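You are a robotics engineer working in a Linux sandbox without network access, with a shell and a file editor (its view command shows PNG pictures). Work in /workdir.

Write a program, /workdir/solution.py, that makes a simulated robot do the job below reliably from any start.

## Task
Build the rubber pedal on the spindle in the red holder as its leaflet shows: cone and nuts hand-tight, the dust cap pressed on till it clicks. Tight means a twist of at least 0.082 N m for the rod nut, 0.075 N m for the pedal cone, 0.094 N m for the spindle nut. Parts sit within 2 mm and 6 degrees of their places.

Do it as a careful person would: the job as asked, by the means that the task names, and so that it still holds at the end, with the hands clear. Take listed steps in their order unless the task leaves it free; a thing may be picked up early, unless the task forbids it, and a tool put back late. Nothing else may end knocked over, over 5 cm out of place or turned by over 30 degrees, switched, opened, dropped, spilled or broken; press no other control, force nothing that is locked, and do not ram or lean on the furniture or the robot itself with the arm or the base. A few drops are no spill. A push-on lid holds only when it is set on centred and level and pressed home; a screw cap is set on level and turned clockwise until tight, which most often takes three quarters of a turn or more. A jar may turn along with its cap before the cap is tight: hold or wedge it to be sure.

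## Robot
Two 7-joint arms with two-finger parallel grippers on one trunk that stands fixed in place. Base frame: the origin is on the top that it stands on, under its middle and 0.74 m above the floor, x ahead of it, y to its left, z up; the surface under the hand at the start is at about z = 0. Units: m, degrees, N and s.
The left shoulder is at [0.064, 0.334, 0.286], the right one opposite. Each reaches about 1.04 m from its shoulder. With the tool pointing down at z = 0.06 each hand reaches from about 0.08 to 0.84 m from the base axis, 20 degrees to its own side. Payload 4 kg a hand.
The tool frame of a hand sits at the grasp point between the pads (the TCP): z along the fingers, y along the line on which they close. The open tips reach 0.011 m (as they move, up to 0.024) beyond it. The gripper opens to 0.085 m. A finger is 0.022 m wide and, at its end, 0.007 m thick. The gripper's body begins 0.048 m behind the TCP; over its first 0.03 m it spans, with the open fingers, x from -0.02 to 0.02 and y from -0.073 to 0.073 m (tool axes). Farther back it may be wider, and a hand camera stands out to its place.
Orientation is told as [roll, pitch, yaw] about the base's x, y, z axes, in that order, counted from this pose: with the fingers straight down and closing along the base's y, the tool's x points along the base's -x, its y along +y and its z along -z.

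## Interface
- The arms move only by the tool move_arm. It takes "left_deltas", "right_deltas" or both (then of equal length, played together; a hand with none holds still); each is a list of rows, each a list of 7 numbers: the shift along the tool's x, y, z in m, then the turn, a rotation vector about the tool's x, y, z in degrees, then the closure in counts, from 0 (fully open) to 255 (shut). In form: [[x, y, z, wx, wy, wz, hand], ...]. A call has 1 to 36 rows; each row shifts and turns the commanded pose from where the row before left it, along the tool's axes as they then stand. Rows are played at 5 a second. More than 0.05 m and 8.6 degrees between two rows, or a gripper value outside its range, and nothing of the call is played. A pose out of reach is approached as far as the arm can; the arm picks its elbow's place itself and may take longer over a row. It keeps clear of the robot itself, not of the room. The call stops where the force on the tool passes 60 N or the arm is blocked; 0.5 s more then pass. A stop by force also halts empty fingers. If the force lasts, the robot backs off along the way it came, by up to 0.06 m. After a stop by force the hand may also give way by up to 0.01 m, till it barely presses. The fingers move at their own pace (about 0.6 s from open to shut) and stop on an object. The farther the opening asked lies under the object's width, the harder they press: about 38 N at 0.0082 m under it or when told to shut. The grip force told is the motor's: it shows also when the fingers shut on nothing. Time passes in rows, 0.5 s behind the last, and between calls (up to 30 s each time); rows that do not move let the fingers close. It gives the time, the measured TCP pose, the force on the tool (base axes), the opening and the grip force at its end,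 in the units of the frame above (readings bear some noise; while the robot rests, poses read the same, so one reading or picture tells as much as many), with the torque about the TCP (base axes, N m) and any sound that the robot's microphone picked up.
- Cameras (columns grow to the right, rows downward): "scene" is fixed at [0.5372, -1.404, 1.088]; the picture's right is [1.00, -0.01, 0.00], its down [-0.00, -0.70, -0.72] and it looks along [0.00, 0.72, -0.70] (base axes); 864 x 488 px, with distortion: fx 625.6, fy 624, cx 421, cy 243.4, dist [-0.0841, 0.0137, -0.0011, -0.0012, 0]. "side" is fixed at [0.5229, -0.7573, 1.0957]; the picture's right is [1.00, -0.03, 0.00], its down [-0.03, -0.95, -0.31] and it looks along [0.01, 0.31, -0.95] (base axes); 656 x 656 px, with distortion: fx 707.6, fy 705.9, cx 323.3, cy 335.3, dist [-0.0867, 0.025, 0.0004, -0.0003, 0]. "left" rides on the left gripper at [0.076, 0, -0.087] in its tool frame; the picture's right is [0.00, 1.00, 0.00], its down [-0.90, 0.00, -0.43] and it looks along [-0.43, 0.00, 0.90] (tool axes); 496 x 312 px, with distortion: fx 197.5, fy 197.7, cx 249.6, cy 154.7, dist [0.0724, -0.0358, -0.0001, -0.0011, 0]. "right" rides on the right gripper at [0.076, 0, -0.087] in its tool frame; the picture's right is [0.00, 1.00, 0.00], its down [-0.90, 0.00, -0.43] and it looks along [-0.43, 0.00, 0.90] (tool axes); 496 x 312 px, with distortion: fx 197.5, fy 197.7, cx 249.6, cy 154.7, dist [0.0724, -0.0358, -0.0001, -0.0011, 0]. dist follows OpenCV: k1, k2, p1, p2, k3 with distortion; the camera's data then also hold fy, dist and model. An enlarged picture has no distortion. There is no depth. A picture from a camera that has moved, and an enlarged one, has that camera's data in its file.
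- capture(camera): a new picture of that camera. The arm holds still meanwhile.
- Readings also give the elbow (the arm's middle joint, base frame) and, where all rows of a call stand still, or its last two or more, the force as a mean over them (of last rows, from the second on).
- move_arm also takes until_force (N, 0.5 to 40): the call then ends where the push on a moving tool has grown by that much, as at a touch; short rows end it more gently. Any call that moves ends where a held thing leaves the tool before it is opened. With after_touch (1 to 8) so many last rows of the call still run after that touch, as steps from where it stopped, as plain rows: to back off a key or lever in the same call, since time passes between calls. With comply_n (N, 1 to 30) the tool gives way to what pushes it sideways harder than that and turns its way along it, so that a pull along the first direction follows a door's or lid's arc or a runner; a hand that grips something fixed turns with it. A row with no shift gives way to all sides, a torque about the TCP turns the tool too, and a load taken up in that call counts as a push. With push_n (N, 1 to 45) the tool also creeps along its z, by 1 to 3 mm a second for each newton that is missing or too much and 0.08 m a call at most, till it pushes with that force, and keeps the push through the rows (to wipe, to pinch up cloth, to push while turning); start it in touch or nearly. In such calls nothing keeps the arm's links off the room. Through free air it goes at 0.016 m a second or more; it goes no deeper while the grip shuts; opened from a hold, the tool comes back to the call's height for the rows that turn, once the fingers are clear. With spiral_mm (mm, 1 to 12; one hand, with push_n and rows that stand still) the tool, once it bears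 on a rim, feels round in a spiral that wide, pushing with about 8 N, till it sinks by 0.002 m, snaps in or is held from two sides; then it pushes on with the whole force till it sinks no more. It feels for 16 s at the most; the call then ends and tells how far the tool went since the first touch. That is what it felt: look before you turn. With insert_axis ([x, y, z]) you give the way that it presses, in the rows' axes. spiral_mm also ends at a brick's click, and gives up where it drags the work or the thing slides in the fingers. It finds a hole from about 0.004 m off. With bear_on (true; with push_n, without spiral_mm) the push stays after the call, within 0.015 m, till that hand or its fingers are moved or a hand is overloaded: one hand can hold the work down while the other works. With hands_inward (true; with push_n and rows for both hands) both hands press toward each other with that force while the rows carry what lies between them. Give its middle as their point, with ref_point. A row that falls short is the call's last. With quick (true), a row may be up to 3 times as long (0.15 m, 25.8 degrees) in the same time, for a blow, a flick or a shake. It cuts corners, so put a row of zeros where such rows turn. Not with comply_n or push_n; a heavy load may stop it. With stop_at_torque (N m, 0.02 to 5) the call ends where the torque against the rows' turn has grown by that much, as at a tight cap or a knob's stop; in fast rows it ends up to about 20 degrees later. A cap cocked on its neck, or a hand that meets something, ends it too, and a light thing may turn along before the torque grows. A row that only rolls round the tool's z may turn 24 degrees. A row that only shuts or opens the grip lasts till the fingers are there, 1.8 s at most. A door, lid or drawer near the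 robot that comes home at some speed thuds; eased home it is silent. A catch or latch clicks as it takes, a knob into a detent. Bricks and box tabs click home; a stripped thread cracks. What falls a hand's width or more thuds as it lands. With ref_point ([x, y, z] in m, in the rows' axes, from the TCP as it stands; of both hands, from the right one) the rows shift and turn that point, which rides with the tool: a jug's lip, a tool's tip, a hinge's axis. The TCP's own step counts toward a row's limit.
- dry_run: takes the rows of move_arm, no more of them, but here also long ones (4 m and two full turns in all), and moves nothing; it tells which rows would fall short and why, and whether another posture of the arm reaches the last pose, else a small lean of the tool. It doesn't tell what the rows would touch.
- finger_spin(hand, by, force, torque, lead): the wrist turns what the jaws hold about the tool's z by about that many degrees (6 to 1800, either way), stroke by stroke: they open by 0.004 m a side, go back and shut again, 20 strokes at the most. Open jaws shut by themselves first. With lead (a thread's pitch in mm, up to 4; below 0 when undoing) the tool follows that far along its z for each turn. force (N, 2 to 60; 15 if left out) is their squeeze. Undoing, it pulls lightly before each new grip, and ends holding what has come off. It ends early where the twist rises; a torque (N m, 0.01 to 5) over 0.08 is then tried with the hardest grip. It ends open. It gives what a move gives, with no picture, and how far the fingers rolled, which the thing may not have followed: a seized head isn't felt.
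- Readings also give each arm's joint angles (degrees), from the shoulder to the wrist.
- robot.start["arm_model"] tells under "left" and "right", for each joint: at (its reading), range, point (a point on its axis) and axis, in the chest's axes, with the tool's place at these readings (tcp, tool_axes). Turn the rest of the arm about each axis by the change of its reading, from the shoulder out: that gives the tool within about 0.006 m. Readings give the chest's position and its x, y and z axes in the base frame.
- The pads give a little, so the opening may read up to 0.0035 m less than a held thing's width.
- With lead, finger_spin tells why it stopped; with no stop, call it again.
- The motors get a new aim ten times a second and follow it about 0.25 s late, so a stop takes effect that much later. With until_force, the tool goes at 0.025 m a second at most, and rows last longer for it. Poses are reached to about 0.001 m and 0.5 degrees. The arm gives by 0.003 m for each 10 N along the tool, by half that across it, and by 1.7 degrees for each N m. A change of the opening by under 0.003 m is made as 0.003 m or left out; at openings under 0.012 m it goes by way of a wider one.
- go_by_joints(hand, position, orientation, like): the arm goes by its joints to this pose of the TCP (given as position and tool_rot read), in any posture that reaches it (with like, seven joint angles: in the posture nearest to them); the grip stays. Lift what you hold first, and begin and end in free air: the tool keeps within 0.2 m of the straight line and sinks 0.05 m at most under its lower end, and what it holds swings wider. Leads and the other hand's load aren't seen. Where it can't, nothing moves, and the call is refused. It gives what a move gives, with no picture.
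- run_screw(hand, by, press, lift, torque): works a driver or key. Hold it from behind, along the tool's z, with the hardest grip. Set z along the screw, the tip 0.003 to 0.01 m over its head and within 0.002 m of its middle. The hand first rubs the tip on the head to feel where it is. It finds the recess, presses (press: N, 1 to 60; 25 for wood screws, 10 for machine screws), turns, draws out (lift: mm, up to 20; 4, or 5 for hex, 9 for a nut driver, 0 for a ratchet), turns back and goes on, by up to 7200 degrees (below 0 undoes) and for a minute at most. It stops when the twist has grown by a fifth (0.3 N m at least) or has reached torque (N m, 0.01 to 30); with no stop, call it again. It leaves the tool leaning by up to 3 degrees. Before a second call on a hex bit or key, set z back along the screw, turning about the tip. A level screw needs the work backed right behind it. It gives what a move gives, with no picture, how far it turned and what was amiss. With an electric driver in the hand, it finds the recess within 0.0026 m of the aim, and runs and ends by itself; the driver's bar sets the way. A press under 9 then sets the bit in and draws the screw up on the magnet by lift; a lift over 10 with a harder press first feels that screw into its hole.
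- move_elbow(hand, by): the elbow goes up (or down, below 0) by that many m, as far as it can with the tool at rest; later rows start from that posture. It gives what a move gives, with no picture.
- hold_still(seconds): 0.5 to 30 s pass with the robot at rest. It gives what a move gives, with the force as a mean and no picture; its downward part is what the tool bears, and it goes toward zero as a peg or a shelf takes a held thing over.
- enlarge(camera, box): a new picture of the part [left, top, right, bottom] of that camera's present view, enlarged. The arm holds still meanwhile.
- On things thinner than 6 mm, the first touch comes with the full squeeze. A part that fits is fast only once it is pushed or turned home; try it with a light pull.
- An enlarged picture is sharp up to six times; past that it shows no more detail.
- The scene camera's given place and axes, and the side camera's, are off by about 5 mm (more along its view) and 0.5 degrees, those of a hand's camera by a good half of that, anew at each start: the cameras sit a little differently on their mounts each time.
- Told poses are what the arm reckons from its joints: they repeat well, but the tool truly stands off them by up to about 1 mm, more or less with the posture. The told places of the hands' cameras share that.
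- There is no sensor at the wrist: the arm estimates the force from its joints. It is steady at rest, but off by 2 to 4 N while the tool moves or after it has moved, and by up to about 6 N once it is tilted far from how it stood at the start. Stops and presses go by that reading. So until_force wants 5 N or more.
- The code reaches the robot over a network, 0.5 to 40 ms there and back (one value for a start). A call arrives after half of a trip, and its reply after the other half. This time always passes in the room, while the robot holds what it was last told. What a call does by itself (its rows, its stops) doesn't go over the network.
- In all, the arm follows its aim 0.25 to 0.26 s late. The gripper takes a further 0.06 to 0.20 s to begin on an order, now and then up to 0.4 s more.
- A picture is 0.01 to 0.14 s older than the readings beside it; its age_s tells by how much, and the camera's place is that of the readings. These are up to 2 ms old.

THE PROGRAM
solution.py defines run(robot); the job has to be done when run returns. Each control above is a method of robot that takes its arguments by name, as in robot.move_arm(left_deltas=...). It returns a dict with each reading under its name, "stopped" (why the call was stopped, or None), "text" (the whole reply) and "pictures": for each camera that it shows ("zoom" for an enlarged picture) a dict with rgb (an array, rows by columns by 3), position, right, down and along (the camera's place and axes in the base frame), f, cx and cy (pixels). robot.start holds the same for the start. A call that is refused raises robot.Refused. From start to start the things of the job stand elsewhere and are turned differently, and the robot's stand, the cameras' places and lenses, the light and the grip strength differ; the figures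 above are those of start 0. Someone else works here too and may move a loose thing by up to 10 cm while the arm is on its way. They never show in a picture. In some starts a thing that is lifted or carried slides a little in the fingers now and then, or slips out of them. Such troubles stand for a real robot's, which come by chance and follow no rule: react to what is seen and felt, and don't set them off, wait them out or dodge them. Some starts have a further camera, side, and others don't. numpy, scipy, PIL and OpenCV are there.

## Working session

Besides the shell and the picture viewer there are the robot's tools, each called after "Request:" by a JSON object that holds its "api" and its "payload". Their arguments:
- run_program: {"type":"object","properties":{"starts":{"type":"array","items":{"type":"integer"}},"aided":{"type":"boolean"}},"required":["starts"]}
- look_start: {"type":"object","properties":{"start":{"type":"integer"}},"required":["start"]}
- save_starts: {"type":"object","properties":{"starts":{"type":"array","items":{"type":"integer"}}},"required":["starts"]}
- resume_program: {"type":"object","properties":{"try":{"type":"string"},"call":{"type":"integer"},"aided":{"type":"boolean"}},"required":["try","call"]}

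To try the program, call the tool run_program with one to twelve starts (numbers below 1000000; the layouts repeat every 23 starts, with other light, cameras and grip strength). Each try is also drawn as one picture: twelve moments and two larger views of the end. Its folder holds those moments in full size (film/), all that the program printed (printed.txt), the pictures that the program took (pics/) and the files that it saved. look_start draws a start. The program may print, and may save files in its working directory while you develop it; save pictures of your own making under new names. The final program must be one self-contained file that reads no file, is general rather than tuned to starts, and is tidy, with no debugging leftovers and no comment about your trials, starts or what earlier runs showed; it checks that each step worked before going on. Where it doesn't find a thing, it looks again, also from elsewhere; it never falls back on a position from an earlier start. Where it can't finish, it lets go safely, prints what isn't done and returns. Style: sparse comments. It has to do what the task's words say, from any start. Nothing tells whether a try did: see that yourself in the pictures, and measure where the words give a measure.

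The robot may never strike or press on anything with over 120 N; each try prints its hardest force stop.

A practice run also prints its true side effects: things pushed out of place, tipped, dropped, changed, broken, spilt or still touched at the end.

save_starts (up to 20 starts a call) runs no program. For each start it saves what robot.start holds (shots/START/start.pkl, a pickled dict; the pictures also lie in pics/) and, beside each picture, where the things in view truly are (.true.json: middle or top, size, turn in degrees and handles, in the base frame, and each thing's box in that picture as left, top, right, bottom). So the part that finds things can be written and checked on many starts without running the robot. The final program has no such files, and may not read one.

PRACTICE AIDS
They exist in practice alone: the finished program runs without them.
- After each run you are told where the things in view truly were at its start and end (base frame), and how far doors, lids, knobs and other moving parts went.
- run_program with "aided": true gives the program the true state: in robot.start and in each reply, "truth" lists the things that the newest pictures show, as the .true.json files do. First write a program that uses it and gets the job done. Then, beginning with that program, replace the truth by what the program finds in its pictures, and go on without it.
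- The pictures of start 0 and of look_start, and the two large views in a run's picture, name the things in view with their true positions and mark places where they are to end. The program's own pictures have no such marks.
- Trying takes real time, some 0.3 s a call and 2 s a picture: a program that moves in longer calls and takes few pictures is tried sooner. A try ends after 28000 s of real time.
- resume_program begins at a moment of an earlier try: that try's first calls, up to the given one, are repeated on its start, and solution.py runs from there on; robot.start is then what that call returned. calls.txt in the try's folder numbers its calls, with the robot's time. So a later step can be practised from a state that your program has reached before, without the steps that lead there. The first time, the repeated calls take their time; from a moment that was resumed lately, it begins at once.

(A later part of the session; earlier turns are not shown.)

```bash
cd /workdir && ls && wc -l src/*.py exp/*.py && cat dv.sh lg.sh && cat src/a_motion.py
```

```text
__pycache__
dv.sh
exp
lg.sh
mk.sh
mont.py
pics
py
runs
shots
solution.py
src
start0
tmp
vw.py
   214 src/a_motion.py
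   228 src/b_vision.py
   105 src/c_space.py
   160 src/d_parts.py
   138 src/e_bench.py
   135 src/f_finding.py
   235 src/g_handling.py
   177 src/h_building.py
    86 exp/base.py
    86 exp/dev.py
    17 exp/e1.py
    35 exp/e10.py
    45 exp/e11.py
    16 exp/e12.py
    17 exp/e13.py
    12 exp/e14.py
    24 exp/e2.py
    31 exp/e3.py
    37 exp/e4.py
    20 exp/e5.py
    37 exp/e6.py
    18 exp/e7.py
    29 exp/e8.py
    64 exp/e9.py
    63 exp/fit.py
    20 exp/full.py
    20 exp/off.py
  2069 total
#!/bin/bash
cat src/*.py exp/dev.py exp/$1.py > /workdir/solution.py; python3 -m py_compile solution.py
#!/bin/bash
# lg.sh RUN [grep-pattern]
grep -v "inspect2\|SAVED" runs/$1*/log.txt | grep -E "${2:-.}" | cut -c1-${W:-170}
"""Builds the rubber pedal on the spindle in the red holder, in the order of its leaflet.

Lengths are in mm and angles in degrees. The right hand does the work and finds everything with its own camera.
A hand's attitude is (heading, tilt, roll): the heading points to the camera's side, the tilt leans the fingers that way.
"""
import itertools

import cv2
import numpy as np
from scipy.optimize import least_squares
from scipy.spatial.transform import Rotation

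UP = np.array([0., 0., 1.])
FLIP = np.diag([1., -1., -1.])
UPPER_ARM, FOREARM, WRIST_TO_TCP = 420.8, 314.3, 309.5


class Trouble(Exception):
    """A step went wrong in a way that another try may mend."""


def vec(*values):
    return np.array(values, float)


def lattice(*axes):
    return np.array(list(itertools.product(*axes)), float)


def steps(half, step):
    return np.arange(-int(half / step), int(half / step) + 1) * step


def wrap(angle, period=360.):
    return (angle + period / 2) % period - period / 2


def turn(rotvec):
    return Rotation.from_rotvec(rotvec, degrees=True).as_matrix()


def about_z(angle):
    return turn([0, 0, angle])


def toward(angle):
    return about_z(angle)[:, 0]


def bearing(v):
    return np.degrees(np.arctan2(v[1], v[0]))


def angle_of(R):
    return np.degrees(Rotation.from_matrix(R).magnitude())


def attitude(angles):
    return Rotation.from_euler('ZYX', np.asarray(angles, float) * [1, -1, 1], degrees=True).as_matrix() @ FLIP


def angles_of(R):
    return Rotation.from_matrix(R @ FLIP).as_euler('ZYX', degrees=True) * [1, -1, 1]


def tip_reach(gap):
    """How far the fingertips stand beyond the TCP at this opening."""
    return np.sqrt(57.5 ** 2 - (gap / 2 - 5.65) ** 2) - 33


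def closure(gap):
    return int(round(np.interp(gap, [0, 11.2, 25.3, 52, 85.3], [252, 220, 180, 100, 0])))


class Pose:
    def __init__(self, p, R=np.eye(3)):
        self.p, self.R = np.array(p, float), R

    def __call__(self, points):
        return np.asarray(points, float) @ self.R.T + self.p

    def __matmul__(self, other):
        return Pose(self(other.p), self.R @ other.R)

    def inverse(self):
        return Pose(-self.R.T @ self.p, self.R.T)

    def moved(self, shift):
        return Pose(self.p + shift, self.R)

    def turned(self, rotvec, centre):
        return Pose(centre + turn(rotvec) @ (self.p - centre), turn(rotvec) @ self.R)

    @property
    def yaw(self):
        return bearing(self.R[:, 0])

    @property
    def lean(self):
        return np.degrees(np.arccos(np.clip(self.R[2, 2], -1, 1)))


class Hand:
    def __init__(self, robot, side):
        self.robot, self.side, self.count, self.heard = robot, side, 0, ''
        self.shoulder = 1000 * (vec(*robot.start['chest position']) + robot.start['arm_model'][side]['point'][1])
        self.read(robot.start)
        self.sync()

    def read(self, reply):
        def get(name):
            return np.array(reply[f'{self.side}_{name}'], float)
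        R = Rotation.from_euler('xyz', get('tool_rot'), degrees=True).as_matrix() @ np.diag([-1., 1., -1.])
        self.pose = Pose(1000 * get('position'), R)
        self.joints, self.force, self.elbow = get('joint angles'), get('ft_force'), 1000 * get('elbow')
        self.gap, self.squeeze = 1000 * float(get('finger_gap')), float(get('grasp_force'))
        self.heard += str(reply.get('heard') or '')
        return reply

    def sync(self):
        """Takes the measured pose for the commanded one."""
        self.aim, self.angles = self.pose.p.copy(), angles_of(self.pose.R)
        q = self.joints
        near = bearing(self.aim - self.shoulder) + q[6] + q[4] * np.cos(np.radians(q[5]))
        self.angles[0] = near + wrap(self.angles[0] - near)

    def unwound(self, pose):
        angles = angles_of(pose.R)
        ahead = bearing(pose.p - self.shoulder)
        angles[0] = ahead + wrap(angles[0] - ahead)
        return angles

    def posture(self, pose):
        """Wrist distance, wrist bend, wrist roll and elbow place with the elbow up."""
        z = pose.R[:, 2]
        wrist = pose.p - WRIST_TO_TCP * z
        span = np.linalg.norm(wrist - self.shoulder)
        out = (wrist - self.shoulder) / span
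        side = np.cross(UP, out)
        along = min((span ** 2 + UPPER_ARM ** 2 - FOREARM ** 2) / (2 * span), UPPER_ARM)
        elbow = self.shoulder + along * out + np.sqrt(UPPER_ARM ** 2 - along ** 2) * np.cross(out, side) / np.linalg.norm(side)
        forearm = (wrist - elbow) / np.linalg.norm(wrist - elbow)
        hinge = np.cross(forearm, z)
        bend = np.degrees(np.arctan2(np.linalg.norm(hinge), forearm @ z))
        roll = np.degrees(np.arctan2(np.cross(hinge, pose.R[:, 1]) @ z, -hinge @ pose.R[:, 1]))
        return span, bend, roll, elbow

    def reaches(self, pose, spare=0.):
        span, bend, roll, _ = self.posture(pose)
        return 265 + spare < span < 729 - spare and 12 + spare / 2 < bend < 112 and abs(roll) < 168 - spare / 2

    def rows(self, p, angles, step):
        shift, swing = p - self.aim, angles - self.angles
        n = int(max(1, np.ceil(np.linalg.norm(shift) / step), np.ceil(np.linalg.norm(swing) / 7.5)))
        rows, R = [], attitude(self.angles)
        for i in range(1, n + 1):
            after = attitude(self.angles + swing * i / n)
            spin = Rotation.from_matrix(R.T @ after).as_rotvec(degrees=True)
            rows.append([*(R.T @ shift / n / 1000).tolist(), *spin.tolist(), self.count])
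            R = after
        self.aim, self.angles = np.array(p, float), np.array(angles, float)
        return rows

    def rest(self, n):
        return [[0, 0, 0, 0, 0, 0, self.count]] * n

    def play(self, rows, **options):
        """Plays the rows; returns why they were stopped, if they were."""
        for i in range(0, len(rows), 36):
            reply = self.read(self.robot.move_arm(**{f'{self.side}_deltas': rows[i:i + 36]}, **options))
            if reply['stopped']:
                self.sync()
                return reply['stopped']
        return None

    def off_aim(self):
        return np.linalg.norm(self.pose.p - self.aim) > 2.5 or angle_of(self.pose.R.T @ attitude(self.angles)) > 0.9

    def move(self, *poses, step=35.):
        """Goes through the poses in free air."""
        for _ in range(3):
            stopped = self.play([row for pose in poses for row in self.rows(pose.p, self.unwound(pose), step) + self.rest(1)])
            if stopped:
                raise Trouble(f'a move was stopped: {stopped}')
            if not self.off_aim():
                return
            self.sync()
            self.raise_elbow(5)
            poses = poses[-1:]
        raise Trouble('a pose is out of reach')

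    def settle(self, goal, within=0.3):
        """Brings the measured pose to the goal. The arm ignores tiny steps, so each one goes by way of a small hop."""
        for _ in range(5):
            shift, swing = goal.p - self.pose.p, wrap(angles_of(goal.R) - angles_of(self.pose.R))
            if np.linalg.norm(shift * [1, 1, 0.4]) < within and np.abs(swing).max() < 1.5 * within:
                return
            p, angles = self.aim + shift, self.angles + swing
            if self.play(self.rows(p + 3 * UP, angles, 20) + self.rest(1) + self.rows(p, angles, 1.5) + self.rest(1)):
                raise Trouble('the hand met something')

    def shift(self, by, step=10., **options):
        return self.play(self.rows(self.aim + by, self.angles, step) + self.rest(not options), **options)

    def wait(self):
        self.read(self.robot.hold_still(seconds=0.5))

    def raise_elbow(self, sag=25.):
        if self.posture(self.pose)[3][2] - self.elbow[2] > sag:
            self.read(self.robot.move_elbow(hand=self.side, by=0.3))

    def grip(self, gap):
        self.count = closure(gap) if gap > 0 else 255
        self.play(self.rest(1))
```

```bash
cd /workdir && cat src/b_vision.py src/c_space.py
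```

```text
# Cameras and edge models. A model is an array of rows: a point on an edge, then the edge's direction.

def circle(radius, z, centre=(0, 0), n=40):
    a = 2 * np.pi * (np.arange(n) + 0.5) / n
    c, s = np.cos(a), np.sin(a)
    return np.c_[centre[0] + radius * c, centre[1] + radius * s, np.full(n, float(z)), -s, c, np.zeros(n)]


def line(a, b, n=8, margin=0.12):
    a, b = vec(*a), vec(*b)
    return np.c_[a + (b - a) * np.linspace(margin, 1 - margin, n)[:, None], np.tile((b - a) / np.linalg.norm(b - a), (n, 1))]


def polygon(corners, z, spacing=1.5):
    sides = zip(corners, np.roll(corners, -1, 0))
    return np.vstack([line([*a, z], [*b, z], int(np.clip(np.linalg.norm(np.subtract(a, b)) / spacing, 2, 16)))
                      for a, b in sides])


def hexagon(flats, z, centre=(0, 0)):
    return polygon([centre + flats / 3 ** 0.5 * toward(a)[:2] for a in range(30, 390, 60)], z, 1.1)


def oblong(x, y, z, spacing=1.5):
    return polygon([(-x, -y), (x, -y), (x, y), (-x, y)], z, spacing)


def flanks(eye, radius, low, high, centre=(0, 0), n=10):
    """The two outlines of an upright cylinder as seen from eye."""
    away = eye[:2] - centre
    spread = np.degrees(np.arccos(min(1., radius / (np.linalg.norm(away) + 1e-9))))
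    if spread < 65:
        return np.zeros((0, 6))
    feet = [centre + radius * toward(bearing(away) + s * spread)[:2] for s in (-1, 1)]
    return np.vstack([line([*f, low], [*f, high], n) for f in feet])


def placed(model, pose):
    return np.c_[pose(model[:, :3]), model[:, 3:] @ pose.R.T]


def sample(image, uv):
    flat = np.asarray(uv, np.float32).reshape(-1, uv.shape[-2], 2)
    out = cv2.remap(image, flat[..., 0], flat[..., 1], cv2.INTER_LINEAR, borderMode=cv2.BORDER_REPLICATE)
    return out.reshape(uv.shape[:-1] + image.shape[2:])


def tone(rgb):
    """The logarithms of the brightness, and of red and of blue over green."""
    r, g, b = np.moveaxis(np.log(rgb + 4.), -1, 0)
    return np.stack([(r + g + b) / 3, r - g, b - g], -1)


def edge_field(image, floor):
    """Edge directions as doubled angles, with a length near 1 wherever the contrast is well over floor."""
    gx, gy = (cv2.Sobel(image, cv2.CV_32F, *d, scale=1 / 8) for d in ((1, 0), (0, 1)))
    xx, yy, xy = (cv2.transform(product, np.ones((1, 3))) for product in (gx * gx, gy * gy, gx * gy))
    return np.dstack([xx - yy, 2 * xy]) / (xx + yy + floor ** 2)[..., None]


class View:
    """An undistorted picture with its camera's pose (x right, y down, z along)."""

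    def __init__(self, picture, correction):
        self.rgb, self.f, self.centre = picture['rgb'], picture['f'], vec(picture['cx'], picture['cy'])
        self.image = cv2.GaussianBlur(self.rgb.astype(np.float32), (0, 0), 0.8)
        self.size = vec(*self.rgb.shape[1::-1])
        u, _, vt = np.linalg.svd(np.c_[picture['right'], picture['down'], picture['along']])
        self.told = Pose(1000 * vec(*picture['position']), u @ vt)
        self.camera, self.fields = self.told @ correction, {}

    def project(self, points):
        d = (points - self.camera.p) @ self.camera.R
        return d[..., :2] / np.maximum(d[..., 2:], 1.) * self.f + self.centre

    def on_level(self, uv, z):
        x = (np.asarray(uv, float) - self.centre) / self.f
        ray = np.concatenate([x, np.ones_like(x[..., :1])], -1) @ self.camera.R.T
        return self.camera.p + ray * (z - self.camera.p[2]) / np.minimum(ray[..., 2:], -1e-3)

    def inside(self, uv, border=3):
        return np.all((uv > border) & (uv < self.size - 1 - border), -1)

    def tones(self, points):
        return tone(sample(self.image, self.project(points)))

    def trace(self, model):
        uv = self.project(model[..., :3])
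        along = self.project(model[..., :3] + 0.1 * model[..., 3:]) - uv
        return uv, along / (np.linalg.norm(along, axis=-1, keepdims=True) + 1e-9)

    def edges(self, model, reach):
        """The picture's edge next to each model point, the normals, and weights by contrast."""
        uv, along = self.trace(model)
        normal = along[:, ::-1] * [1, -1]
        k = np.arange(-reach - 1.5, reach + 1.6, 0.5)
        across = uv[:, None] + normal[:, None] * k[:, None]
        profile = sum(sample(self.image, across + s * along[:, None]) for s in (-1.5, 0, 1.5)) / 3
        slope, k = np.linalg.norm(profile[:, 4:] - profile[:, :-4], axis=2) / 2, k[2:-2]
        peak = (slope[:, 1:-1] >= slope[:, 2:]) & (slope[:, 1:-1] > slope[:, :-2])
        merit = peak * np.sqrt(slope[:, 1:-1]) * np.exp(-0.75 * (k[1:-1] / reach) ** 2)
        i, j = np.arange(len(uv)), merit.argmax(1) + 1
        a, b, c = slope[i, j - 1], slope[i, j], slope[i, j + 1]
        offset = k[j] + 0.5 * np.clip(0.5 * (a - c) / np.minimum(a - 2 * b + c, -1e-6), -1, 1)
        weight = peak.any(1) * np.clip((b - 2) / 5, 0, 1) * self.inside(uv)
        return uv + normal * offset[:, None], normal, weight

    def agreement(self, models, blur=1.):
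        """How well each of a stack of models lies on edges of the picture, 1 at best."""
        if blur not in self.fields:
            self.fields[blur] = edge_field(cv2.GaussianBlur(self.image, (0, 0), blur), 3. / (1 + blur / 2))
        uv, along = self.trace(models)
        doubled = np.stack([along[..., 1] ** 2 - along[..., 0] ** 2, -2 * along[..., 0] * along[..., 1]], -1)
        return ((sample(self.fields[blur], uv) * doubled).sum(-1) * self.inside(uv)).mean(-1)

    def top_down(self, frame, half, pixel):
        """The picture redrawn on the frame's level: the image, its mask and the place of each pixel."""
        x, y = np.meshgrid(*(steps(h, pixel) for h in half))
        places = frame(np.dstack([x, y, 0 * x]))
        uv = self.project(places)
        shrink = pixel * self.f / np.linalg.norm(self.camera.p - frame.p)
        image = cv2.GaussianBlur(self.image, (0, 0), shrink / 2) if shrink > 1.3 else self.image
        return sample(image, uv), self.inside(uv, 1), places

    def matches(self, model, frame, half, pixel, yaws, count=1):
        """The poses near the frame at which the top of the model lies best on edges, each with its score."""
        top = model[model[:, 2] == model[0, 2]]
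        n = int(np.ceil(np.linalg.norm(top[:, :2], axis=1).max() / pixel))
        image, mask, places = self.top_down(frame.moved(top[0, 2] * UP), np.add(half, n * pixel), pixel)
        field = np.float32(edge_field(cv2.GaussianBlur(image, (0, 0), 0.6), 2.5) * mask[..., None])
        scores = []
        for yaw in yaws:
            m = placed(top, Pose([0, 0, 0], about_z(yaw)))
            stencil = np.zeros((2 * n + 1, 2 * n + 1, 2), np.float32)
            cell = np.round(m[:, :2] / pixel).astype(int) + n
            np.add.at(stencil, (cell[:, 1], cell[:, 0]), np.c_[m[:, 4] ** 2 - m[:, 3] ** 2, -2 * m[:, 3] * m[:, 4]])
            scores.append(cv2.matchTemplate(field, stencil, cv2.TM_CCORR) / len(m))
        best, turns = np.max(scores, 0), np.argmax(scores, 0)
        peaks = sorted(zip(*np.nonzero((best == cv2.dilate(best, np.ones((n, n)))) & (best >= min(0.15, best.max())))), key=lambda i: -best[i])
        return [(Pose(places[i + n, j + n] - top[0, 2] * UP, frame.R @ about_z(yaws[turns[i, j]])), float(best[i, j]))
                for i, j in peaks[:count]]


def fit_edges(views, models_at, spread, reaches=(6, 4, 2.5, 2)):
    """Finds the x, zero to start with and of the given spread, that lays models_at(x) on the views' edges.

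    Returns x and the share of model points that lie on an edge.
    """
    spread = np.asarray(spread, float)
    x = np.zeros(len(spread))

    def misses(at, found):
        return np.concatenate([((v.project(m[:, :3]) - f[0]) * f[1]).sum(1) for v, m, f in zip(views, models_at(at), found)])

    for reach in reaches:
        found = [v.edges(m, reach) for v, m in zip(views, models_at(x))]
        contrast = np.concatenate([f[2] for f in found])
        r = misses(x, found)
        J = np.stack([(misses(x + 1e-3 * d, found) - r) / 1e-3 for d in np.eye(len(x))], 1)
        dx = np.zeros(len(x))
        for i in range(8):
            scale = max(reach * 0.7 ** i, 0.35 * reach)
            w = 0.3 * contrast / (1 + ((r + J @ dx) / scale) ** 2) ** 2
            dx = -np.linalg.solve(J.T @ (J * w[:, None]) + np.diag(spread ** -2.), J.T @ (w * r) + x / spread ** 2)
        x = x + dx
    return x, float(np.mean((contrast > 0.25) & (np.abs(misses(x, found)) < 1.2)))


def fit_pose(views, outline, start, spread, pivot=(0, 0, 0), reaches=(6, 4, 2.5, 2), axes=np.eye(3)):
    """Refines a pose. outline(eye) gives the model; spread limits the shifts along and turns about the axes."""
    models = [outline(start.inverse()(v.camera.p)) for v in views]
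    centre = start(pivot)

    def pose_at(x):
        return start.turned(axes @ x[3:], centre).moved(axes @ x[:3])

    x, share = fit_edges(views, lambda at: [placed(m, pose_at(at)) for m in models], np.maximum(spread, 1e-3), reaches)
    return pose_at(x), share


class Camera:
    """The camera on a hand."""

    def __init__(self, hand):
        self.hand, self.lens = hand, hand.robot.start['pictures'][hand.side]
        self.correction = Pose([0, 0, 0])
        self.told = hand.pose.inverse() @ View(self.lens, self.correction).told

    @property
    def mount(self):
        return self.told @ self.correction

    def pixel(self, tool, points):
        d = (tool @ self.mount).inverse()(points)
        x = d[..., :2] / np.maximum(d[..., 2:], 1.)
        r2 = np.minimum((x * x).sum(-1, keepdims=True), 2.)
        k = self.lens['dist']
        return x * (1 + k[0] * r2 + k[1] * r2 ** 2) * self.lens['f'] + [self.lens['cx'], self.lens['cy']]

    def look(self, points, margin=0., zoom=6.):
        """An enlarged picture that holds the points with a margin round them."""
        points = np.atleast_2d(points)
        size = vec(*self.lens['rgb'].shape[1::-1])
        uv = self.pixel(self.hand.pose, points)
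        extra = margin * self.lens['f'] / np.linalg.norm(self.hand.pose(self.mount.p) - points.mean(0))
        half = size / 2 * np.clip(((np.ptp(uv, axis=0) + 2 * extra) / size).max(), 1 / zoom, 1)
        middle = np.clip((uv.min(0) + uv.max(0)) / 2, half, size - half)
        return View(self.enlarged(middle, half), self.correction)

    def enlarged(self, middle, half):
        return self.hand.robot.enlarge(camera=self.hand.side, box=np.r_[middle - half, middle + half].tolist())['pictures']['zoom']

    def panorama(self, f=620.):
        """All that the camera sees ahead of the fingers, pieced together from six enlarged pictures."""
        size, centre = vec(*self.lens['rgb'].shape[1::-1]), f * vec(1.04, 0.73)
        canvas = np.zeros((int(0.8 * f), int(2.08 * f), 3), np.uint8)
        for middle in itertools.product((0.21, 0.79, 0.5), (0.41, 0.16)):
            tile = self.enlarged(size * middle, size * 0.16)
            scale = f / tile['f']
            shift = centre - scale * vec(tile['cx'], tile['cy'])
            cv2.warpAffine(tile['rgb'], np.c_[scale * np.eye(2), shift], canvas.shape[1::-1], canvas, borderMode=cv2.BORDER_TRANSPARENT)
        return View({**tile, 'rgb': canvas, 'f': f, 'cx': centre[0], 'cy': centre[1]}, self.correction)

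    def tool_for(self, eye, angles):
        R = attitude(angles)
        return Pose(eye - R @ self.mount.p, R)


# Room for the hand. The hand is a cloud of points, the things round it are rounded boxes.

def box_points(xs, ys, zs, spacing):
    axes = [np.linspace(a, b, int(np.ceil(abs(b - a) / spacing)) + 1) for a, b in (xs, ys, zs)]
    grid = np.stack(np.meshgrid(*axes, indexing='ij'), -1)
    shell = np.ones(grid.shape[:3], bool)
    shell[1:-1, 1:-1, 1:-1] = False
    return grid[shell]


BODY = np.vstack([box_points((-20, 20), (-24, 24), (-60, -60), 6),
                  box_points((68, 102), (-13, 13), (-115, -82), 12),
                  box_points((42, 82), (-50, 50), (-170, -126), 20),
                  box_points((-58, -34), (-18, 18), (-125, -84), 13),
                  *(circle(r, z, n=16)[:, :3] for r, z in ((36, -76), (39, -95), (40, -120), (46, -150), (46, -190),
                                                          (46, -240), (55, -290)))])


def finger_points(gap):
    tip, points = tip_reach(gap), []
    for back in (0, 3, 7, 12, 17, 22, 27, 32, 37, 43, 50, 57):
        wide = np.interp(back, [20, 22, 37, 43], [11, 13.5, 13.5, 19.5])
        outer = np.interp(back, [15, 17, 37, 46], [7.5, 14, 14, 31])
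        points.append(box_points((-wide, wide), (gap / 2, gap / 2 + outer), (tip - back, tip - back), 5.6 + back / 10))
    elbow = np.interp(gap, [0, 85], [63, 74])
    points = np.vstack(points + [box_points((-10, 10), (40, elbow), (-92, -52), 20)])
    return np.vstack([points, points * [1, -1, 1]])


def solids(pose, *shapes):
    """Rows for Space. A shape is (x, y, half length, half width, rounding, low, high) in the frame of pose."""
    return [[*pose([x, y, (low + high) / 2]), *pose.R.ravel(), a, b, (high - low) / 2, r] for x, y, a, b, r, low, high in shapes]


def distances(points, rows):
    """From each solid to each point, below zero inside."""
    local = np.abs((points - rows[:, None, :3]) @ rows[:, 3:12].reshape(-1, 3, 3)) - rows[:, None, 12:15]
    side = np.hypot(*np.maximum(local[..., :2], 0).transpose(2, 0, 1)) + np.minimum(local[..., :2].max(2), 0) - rows[:, 15:]
    end = local[..., 2]
    return np.hypot(np.maximum(side, 0), np.maximum(end, 0)) + np.minimum(np.maximum(side, end), 0)


class Space:
    """Tells where the hand, at some opening and perhaps with a load, is clear of the solids and the bench."""

    def __init__(self, hand, rows, gap, load=np.zeros((0, 3))):
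        self.hand, self.rows, self.cloud = hand, np.array(rows), np.vstack([finger_points(gap), BODY, load])
        self.extent = np.linalg.norm(self.rows[:, 12:15], axis=1) + self.rows[:, 15]

    def clearance(self, tool, enough=25.):
        points = tool(self.cloud)
        outside = np.maximum(points.min(0) - self.rows[:, :3], self.rows[:, :3] - points.max(0))
        near = self.rows[np.linalg.norm(np.maximum(outside, 0), axis=1) < self.extent + enough]
        forearm = np.linspace(tool([0, 0, -WRIST_TO_TCP]), self.hand.posture(tool)[3], 4)
        return min(distances(points, near).min(initial=enough), distances(forearm, self.rows).min() - 55)

    def lowest(self, tool):
        return tool(self.cloud)[:, 2].min()

    def between(self, a, b):
        first, last = self.hand.unwound(a), self.hand.unwound(b)
        n = int(np.ceil((np.linalg.norm(b.p - a.p) + 2 * np.linalg.norm(last - first)) / 12)) + 1
        return [Pose(a.p + (b.p - a.p) * s, attitude(first + (last - first) * s)) for s in np.linspace(0, 1, n + 1)[1:]]

    def passable(self, path, want):
        """Whether the way is in reach and keeps its distance, which near its ends may be as small as it is there."""
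        ends = [(end, min(self.clearance(end), self.lowest(end)) - 1) for end in (path[0], path[-1])]
        poses = [pose for a, b in zip(path, path[1:]) for pose in self.between(a, b)]
        spans = [self.hand.posture(end)[0] for end, _ in ends]
        if not all(self.hand.reaches(pose, min(0, 728 - max(spans))) for pose in poses):
            return False
        for pose in poses[3::4] + poses:
            need = min(want, *(room + 0.15 * np.linalg.norm((pose.p - end.p)[:2]) for end, room in ends))
            if min(self.clearance(pose), self.lowest(pose)) < need:
                return False
        return True

    def raised(self, pose, level, angles=None):
        """The pose with its lowest point lifted to level, drawn in toward the shoulder as far as the reach asks."""
        pose = Pose(pose.p, pose.R if angles is None else attitude(angles))
        pose = pose.moved(UP * max(0., level - self.lowest(pose)))
        inward = -toward(bearing(pose([0, 0, -WRIST_TO_TCP]) - self.hand.shoulder))
        for _ in range(40):
            if self.hand.posture(pose)[0] < 725:
                break
            pose = pose.moved(4 * inward)
        return pose

    def way(self, start, goal, floor):
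        """The poses of a free way, which crosses the bench no lower than floor."""
        apart = goal.p - start.p
        for want in (18, 9):
            if min(self.lowest(start), self.lowest(goal)) > floor or np.linalg.norm(apart[:2]) < 25:
                if self.passable([start, goal], want):
                    return [goal]
            for sideways, level in itertools.product((0, -90, 90, -180, 180), (floor, 165, 215, 290)):
                a, b = self.raised(start, level), self.raised(goal, level)
                angles = (self.hand.unwound(a) + self.hand.unwound(b)) / 2
                middle = Pose((a.p + b.p) / 2 + sideways * toward(bearing(apart) + 90), attitude(angles))
                path = [start, a, self.raised(middle, level), b, goal]
                if self.passable(path, want):
                    return path[1:]
        raise Trouble('there is no free way for the hand')
```

```bash
cd /workdir && cat src/d_parts.py src/e_bench.py
```

```text
# The parts. Each has its origin in the middle of its underside.

ROD, SPINDLE_TOP, ROD_TOP = 29., 139.5, 83.
BOLTS = np.array([(x, y, 11.3) for x in (-49., 49.) for y in (-27., 27.)])
BOLT_HEADS = np.vstack([hexagon(9.85, bolt[2], bolt[:2]) for bolt in BOLTS])
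HOLDER_SHAPES = [(0, 0, 57, 35, 0, 0, 11.5), (0, 0, 13, 13, 0, 0, 30), (0, 0, 0, 0, 4, 0, SPINDLE_TOP),
                 *((x, 0, 6, 19, 0, 0, 37) for x in (-ROD, ROD)),
                 *((x, y, 6, 2.5, 0, 0, 47) for x in (-ROD, ROD) for y in (-16.5, 16.5))]
PLATE = polygon([side * (vec(ROD, 0) + 13.2 * toward(a)[:2]) for side in (1, -1) for a in range(-90, 91, 30)], 3, 2.)


def foot(top, eye):
    """The lower edge of the sides under an anticlockwise top edge, where they face the eye."""
    sight = eye - top[:, :3]
    facing = sight[:, 0] * top[:, 4] - sight[:, 1] * top[:, 3] > 0.2 * np.abs(sight[:, 2])
    return top[facing] * [1, 1, 0, 1, 1, 1]


def uprights(corners, height, eye, n=12):
    """The upright edges of a box that the eye sees."""
    corners = np.array(corners, float)
    along, sight = np.roll(corners, -1, 0) - corners, eye - np.c_[corners, np.full(len(corners), height)]
    along /= np.linalg.norm(along, axis=1, keepdims=True)
    facing = sight[:, 0] * along[:, 1] - sight[:, 1] * along[:, 0] > 0.1 * np.abs(sight[:, 2])
    seen = corners[facing | np.roll(facing, 1)]
    return np.vstack([np.zeros((0, 6))] + [line([*c, 0], [*c, height], n, 0.05) for c in seen])


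def round_outline(height, radius, *inner):
    def outline(eye):
        top = circle(radius, height, n=48)
        steep = np.linalg.norm(eye[:2]) < 0.15 * (eye[2] - height) + radius
        sides = [] if steep or height < 5 else [flanks(eye, radius, 0, height, n=int(height / 2.5))]
        return np.vstack([top, *(circle(r, height, n=28) for r in inner), foot(top, eye), *sides])
    return outline


def nut_outline(flats, hole, height):
    return lambda eye: np.vstack([hexagon(flats, height), circle(hole, height, n=20), foot(hexagon(flats, height), eye)])


def tip_outline(radius, flat, height, centre=(0, 0)):
    """The chamfered end of the spindle or of a rod."""
    def outline(eye):
        rim = circle(radius, height - radius + flat, centre, 32)
        far = (rim[:, :2] - centre) @ (eye[:2] - centre) < 0.2 * radius * (eye[2] - height)
        return np.vstack([circle(flat, height, centre, 24), rim[far]])
    return outline


def cap_outline(eye):
    shoulder = circle(14.7, 27.3, n=48)
    return np.vstack([circle(13.6, 29.85, n=64), shoulder[shoulder[:, :2] @ eye[:2] > 5 * eye[2]]])


def inner_plate_outline(eye):
    return np.vstack([PLATE, circle(4.65, 3, n=24)])


def outer_plate_outline(eye):
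    return np.vstack([PLATE, circle(9.15, 3, n=32), circle(3.3, 3, (-ROD, 0), 16), circle(3.3, 3, (ROD, 0), 16)])


def block_top_outline(eye):
    half = [(-12, -12.3), (13, -12.3), (13, -8), (6, -8)]
    return polygon(half + [(x, -y) for x, y in half[::-1]], 66, 1.2)


def block_outline(eye):
    corners = [(-12, -12.3), (13, -12.3), (13, 12.3), (-12, 12.3)]
    return np.vstack([block_top_outline(eye), circle(3.35, 66, n=24), uprights(corners, 66, eye),
                      foot(polygon(corners, 66, 2.), eye)])


def reflector_outline(eye):
    corners = [(-1.65, -7.25), (1.65, -7.25), (1.65, 7.25), (-1.65, 7.25)]
    top = polygon(corners, 50.3, 0.9)
    return np.vstack([top, uprights(corners, 50.3, eye), foot(top, eye)])


def rods_outline(eye):
    return np.vstack([ROD_END(eye - [x, 0, 0]) + [x, 0, 0, 0, 0, 0] for x in (-ROD, ROD)])


SPINDLE, ROD_END = tip_outline(4, 2.6, SPINDLE_TOP), tip_outline(3, 1.7, ROD_TOP)


class Kind:
    """What the parts of one name have in common.

    face: points on its top, and tone: their tone less the bench's. rest: the height of the underside as the part is
    laid out. period: the turn after which it looks the same, 0 if round. holds: each a heading in its frame, the width
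    across it there, and how awkward that is. pinch: the height where the pads bear. depth: how far they reach below that.
    """

    def __init__(self, name, outline, shapes, face, tone, rest, period, holds, pinch, depth):
        self.name, self.outline, self.shapes, self.face, self.tone = name, outline, shapes, face[:, :3], tone
        self.rest, self.period, self.holds, self.pinch, self.depth = rest, period, holds, pinch, depth
        self.height = max(shape[6] for shape in shapes)
        self.hull = np.vstack([circle(r + 1e-3, z, (x + i * a, y + j * b), 8 if r else 1)[:, :3]
                               for x, y, a, b, r, low, high in shapes for z in np.linspace(low, high, 2 + int((high - low) / 12))
                               for i in np.linspace(-1, 1, 1 + int(np.ceil(a / 5))) for j in np.linspace(-1, 1, 1 + int(np.ceil(b / 5)))])


def round_kind(name, radius, height, inner, tone, rest, pinch, depth, outline=None):
    return Kind(name, outline or round_outline(height, radius, *inner), [(0, 0, 0, 0, radius, 0, height)],
                circle((radius + inner[-1]) / 2, height), tone, rest, 0, [(a, 2 * radius, 0) for a in range(0, 360, 15)], pinch, depth)


def nut_kind(name, flats, hole, height, tone):
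    holds = [(a, flats, 0) if a % 60 == 30 else (a, 1.13 * flats, 30) for a in range(0, 360, 15)]
    return Kind(name, nut_outline(flats, hole, height), [(0, 0, 0, 0, flats / 3 ** 0.5, 0, height)],
                circle((flats / 2 + hole) / 2 + 0.2, height), tone, 0, 60, holds, height / 2 + 1, height / 2 - 1)


STEEL, BLACK = (0.35, 0.23, 0.12), (-0.55, 0.2, 0.16)
SEAL = round_kind('dust seal', 12, 4, [6.1, 7], (0.07, 0.85, -0.52), 19, 2, 4.5)
RACE = round_kind('ball race', 10.3, 3.2, [6.5], (0.18, 0.38, -0.19), 19, 2, 4.5)
WASHER = round_kind('brass washer', 8.7, 2, [4.7], (0, 0.47, -0.7), 19, 1, 2.5)
BARREL = round_kind('barrel', 8.3, 66, [5.75], STEEL, 0, 56, 12)
CUP = round_kind('race cup', 12.6, 11, [11.6], (-0.27, 0.68, -0.34), 0, 8, 3.5)
CONE = round_kind('cone', 9.4, 13.5, [4.6], BLACK, 0, 9, 4)
CAP = round_kind('dust cap', 14.7, 32, [0], STEEL, 0, 21, 7, cap_outline)
ROD_NUT = nut_kind('rod nut', 11.7, 3.35, 8, STEEL)
SPINDLE_NUT = nut_kind('spindle nut', 13, 4.75, 6.9, BLACK)
INNER_PLATE = Kind('inner plate', inner_plate_outline,
                   [(0, 0, ROD, 0, 13.2, 0, 3), (-ROD, 0, 0, 0, 3, 0, ROD_TOP), (ROD, 0, 0, 0, 3, 0, ROD_TOP)],
                   oblong(20, 9, 3, 5), STEEL, 3.7, 180, [(90, 64, 0), (270, 64, 0)], 71, 12)
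OUTER_PLATE = Kind('outer plate', outer_plate_outline, [(0, 0, ROD, 0, 13.2, 0, 3)],
                   oblong(20, 11, 3, 5), STEEL, 12, 180, [(0, 26.4, 0), (180, 26.4, 0)], 1.5, 4.5)
BLOCK = Kind('tread block', block_outline, [(0.5, 0, 12.5, 12, 0, 0, 66)],
             oblong(4.7, 9, 66, 3), BLACK, 0, 360, [(0, 24, 0), (180, 24, 0)], 56, 12)
REFLECTOR = Kind('reflector', reflector_outline, [(0, 0, 1.7, 7.3, 0, 0, 50.5)], oblong(0.5, 6, 50.3), (0.24, 0.63, -0.58),
                 5, 180, [(0, 14.7, 0), (180, 14.7, 0), (90, 3.4, 40), (270, 3.4, 40)], 45, 7)
KIT = {SEAL: 1, RACE: 2, INNER_PLATE: 1, BARREL: 1, BLOCK: 2, REFLECTOR: 2, OUTER_PLATE: 1, ROD_NUT: 2, CUP: 1, CONE: 1,
       WASHER: 1, SPINDLE_NUT: 1, CAP: 1}
PEG = [(0, 0, 0, 0, 32, -19, -10), (0, 0, 0, 0, 4, -10, 5)]
SUPPORTS = {SEAL: PEG, RACE: PEG, WASHER: PEG, REFLECTOR: [(0, 0, 26, 19, 0, -5, 17)],
            OUTER_PLATE: [(x, 0, 4, 22, 0, -12, -0.5) for x in (-15.7, 15.7)]}


class Part:
    def __init__(self, kind, pose):
        self.kind, self.fitted, self.support = kind, False, []
        self.lay(pose)

    def lay(self, pose):
        """Notes where the part lies loose. Its stand, if it is on one, stays there once the part is taken."""
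        self.pose = pose
        if pose.p[2] > self.kind.rest - 3:
            self.support = solids(pose, *SUPPORTS.get(self.kind, ()))

    @property
    def top(self):
        return self.pose([0, 0, self.kind.height])

    def solids(self):
        return solids(self.pose, *self.kind.shapes)


def search(view, outline, starts, shifts, blur):
    """The best of the poses under any of the shifts, and how well it lies on the picture's edges."""
    found = []
    for start in starts:
        model = placed(outline(start.inverse()(view.camera.p)), start)
        scores = view.agreement(model + np.pad(shifts, ((0, 0), (0, 3)))[:, None], blur)
        found.append((start.moved(shifts[scores.argmax()]), float(scores.max())))
    return max(found, key=lambda f: f[1])


def spot(view, outline, start, half, spread, turns=(0,)):
    """Finds a thing that stands within half of where it is expected; returns its pose and the share of it on edges."""
    pixel = np.linalg.norm(view.camera.p - start.p) / view.f
    step = max(2 * pixel, half / 16)
    starts = [Pose(start.p, start.R @ about_z(angle)) for angle in turns]
    pose, _ = search(view, outline, starts, lattice(steps(half, step), steps(half, step), [0]), 0.7 * step / pixel)
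    return fit_pose([view], outline, pose, spread, reaches=(4, 3, 2.5, 2))


class Bench:
    """Knows what stands where, and takes the hand round it."""

    def __init__(self, robot):
        self.robot, self.hand = robot, Hand(robot, 'right')
        self.camera = Camera(self.hand)
        self.parts, self.scenery = [], {}
        self.holder = self.held = self.grip = None

    def obstacles(self, without=()):
        rows = [row for group in [*self.scenery.values(), *(part.support for part in self.parts)] for row in group]
        return rows + [row for part in self.parts if part is not self.held and part not in without for row in part.solids()]

    def hidden(self, points, eye, without=()):
        """Which of the points lie behind something as seen from the eye."""
        sight = (eye - points) / np.linalg.norm(eye - points, axis=1, keepdims=True)
        rays = points[:, None] + sight[:, None] * np.arange(2, min(260, np.linalg.norm(eye - points[0])), 2.5)[:, None]
        rows = np.array(self.obstacles(without))
        rows = rows[distances(rays.mean(0), rows).min(1) < np.linalg.norm(np.ptp(points, axis=0)) + 3]
        return (distances(rays.reshape(-1, 3), rows) < 0).any(0).reshape(len(points), -1).any(1)

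    def visible(self, outline, pose, without):
        """The outline of a thing near pose, less what other things hide of it."""
        def trimmed(eye):
            model = outline(eye)
            shown = ~self.hidden(pose(model[:, :3]), pose(eye), without)
            return model[shown] if shown.sum() > 11 else model
        return trimmed

    def space(self):
        load = self.grip(self.held.kind.hull) if self.held else np.zeros((0, 3))
        return Space(self.hand, self.obstacles(), self.hand.gap, load)

    def travel(self, goal, floor=105.):
        self.hand.move(*self.space().way(self.hand.pose, goal, floor))
        self.hand.raise_elbow()

    def overlook(self, point, distance, heading=None, aside=(0, 0, 0), without=()):
        """Brings the camera as nearly over the point as the reach and the room allow."""
        space, ahead = self.space(), bearing(point - self.hand.shoulder)
        heading = ahead if heading is None else ahead + wrap(heading - ahead)
        options = sorted(itertools.product((0, 40, 80, 130, 200), (0, 45, -45), (0, 40, 80, 130), (0, 15, 30, 45), steps(150, 30)),
                         key=lambda o: o[0] + abs(o[1]) / 9 + o[2] + o[3] + abs(ahead + o[4] - heading) / 3)
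        for back, way, higher, tilt, side in options:
            eye = point + aside + (distance + higher) * UP - back * toward(ahead + way)
            tool = self.camera.tool_for(eye, [ahead + side, tilt, 0])
            if self.hand.reaches(tool, 6) and self.sees(tool, point) and min(space.clearance(tool), space.lowest(tool) - 50) > 19:
                if not self.hidden(point[None] + 5 * UP, eye, without)[0]:
                    return self.travel(tool)
        raise Trouble('a place cannot be looked at')

    def sees(self, tool, point):
        u, v = self.camera.pixel(tool, point) / self.camera.lens['rgb'].shape[1::-1]
        return 0.15 < u < 0.85 and 0.12 < v < 0.52

    def park_left_hand(self):
        left = Hand(self.robot, 'left')
        out = toward(bearing(left.pose.p - left.shoulder))
        left.play(left.rows(left.shoulder * [1, 1, 0] + 200 * out + 500 * UP, left.angles, 40))

    def find_holder(self):
        """Looks over the bench for a red thing with the holder's four bolts."""
        for ahead, out in ((-10, 500), (20, 450), (-40, 450), (0, 620)):
            eye = self.hand.shoulder * [1, 1, 0] + out * toward(ahead) + 480 * UP
            self.hand.move(self.camera.tool_for(eye, [ahead, 15 + (out > 600) * 25, 0]))
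            self.hand.raise_elbow()
            below = Pose(eye * [1, 1, 0] + 90 * toward(ahead))
            image, mask, places = self.camera.look(self.hand.pose([0, 0, 300]), 1000).top_down(below, (400, 400), 2.)
            r, g, b = image.transpose(2, 0, 1)
            red = cv2.morphologyEx(np.uint8(mask & (r > 1.5 * g) & (g < 1.35 * b) & (r > 40)), cv2.MORPH_CLOSE, np.ones((5, 5)))
            count, labels = cv2.connectedComponents(red)
            middles = [places[labels == k].mean(0) for k in range(1, count) if 900 < (labels == k).sum() < 3500]
            found = [self.camera.look(m, 90).matches(BOLT_HEADS, Pose(m), (25, 25), 0.8, steps(90, 2))[0] for m in middles]
            pose, score = max(found, key=lambda f: f[1], default=(None, 0))
            if score > 0.6:
                outward = pose.R[:, 1] @ (pose.p - self.hand.shoulder) > 0
                self.holder = Pose(pose.p, pose.R @ about_z(0 if outward else 180))
                self.scenery['holder'] = solids(self.holder, *HOLDER_SHAPES)
                return
        raise Trouble('the red holder was not found')

    def calibrate(self):
        """Finds how the camera sits on the hand, and where the holder is, from views all round the holder."""
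        sightings, ahead = [], bearing(self.holder.p - self.hand.shoulder)
        for side, tilt, out, z in ((-110, 0, 30, 265), (-100, 30, 0, 300), (-50, 0, 60, 265), (-10, 30, -40, 300),
                                   (0, 0, 0, 290), (50, 0, 50, 265), (70, 25, 0, 320), (100, 0, 30, 290)):
            tool = self.camera.tool_for(self.holder.p + out * toward(ahead + side) + z * UP, [ahead + side, tilt, 0])
            if not self.hand.reaches(tool) or self.space().clearance(tool) < 12:
                continue
            self.travel(tool)
            view = self.camera.look(self.holder(BOLTS), 14)
            pose, _ = view.matches(BOLT_HEADS, self.holder, (14, 14), 0.5, steps(3, 1.5))[0]
            pose, share = fit_pose([view], lambda eye: BOLT_HEADS, pose, [2, 2, 4, 2, 2, 2], BOLTS.mean(0))
            if share < 0.6:
                continue
            sightings += [(view, bolt, view.project(pose(bolt))) for bolt in BOLTS]
            foot = Pose(pose.p, self.holder.R)
            view = self.camera.look(foot(SPINDLE_TOP * UP), 11)
            pose, share = spot(view, SPINDLE, foot, 4, [1, 1, 1, 0, 0, 0])
            if share > 0.5:
                sightings.append((view, SPINDLE_TOP * UP, view.project(pose(SPINDLE_TOP * UP))))
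        if len(sightings) < 16:
            raise Trouble('the holder was not seen well enough')

        def unknowns(x):
            return Pose(x[:3], turn(x[3:6])), Pose(self.holder.p + x[6:9], about_z(self.holder.yaw + x[9]))

        def misses(x):
            correction, holder = unknowns(x)
            out = []
            for view, point, pixel in sightings:
                view.camera = view.told @ correction
                out.append((view.project(holder(point)) - pixel) / view.f * np.linalg.norm(holder(point) - view.camera.p))
            return np.r_[np.ravel(out) / 0.25, x / [3, 3, 3, 0.4, 0.4, 0.4, 10, 10, 0.3, 3]]

        self.camera.correction, self.holder = unknowns(least_squares(misses, np.zeros(10), loss='soft_l1').x)
        self.scenery['holder'] = solids(self.holder, *HOLDER_SHAPES)
```

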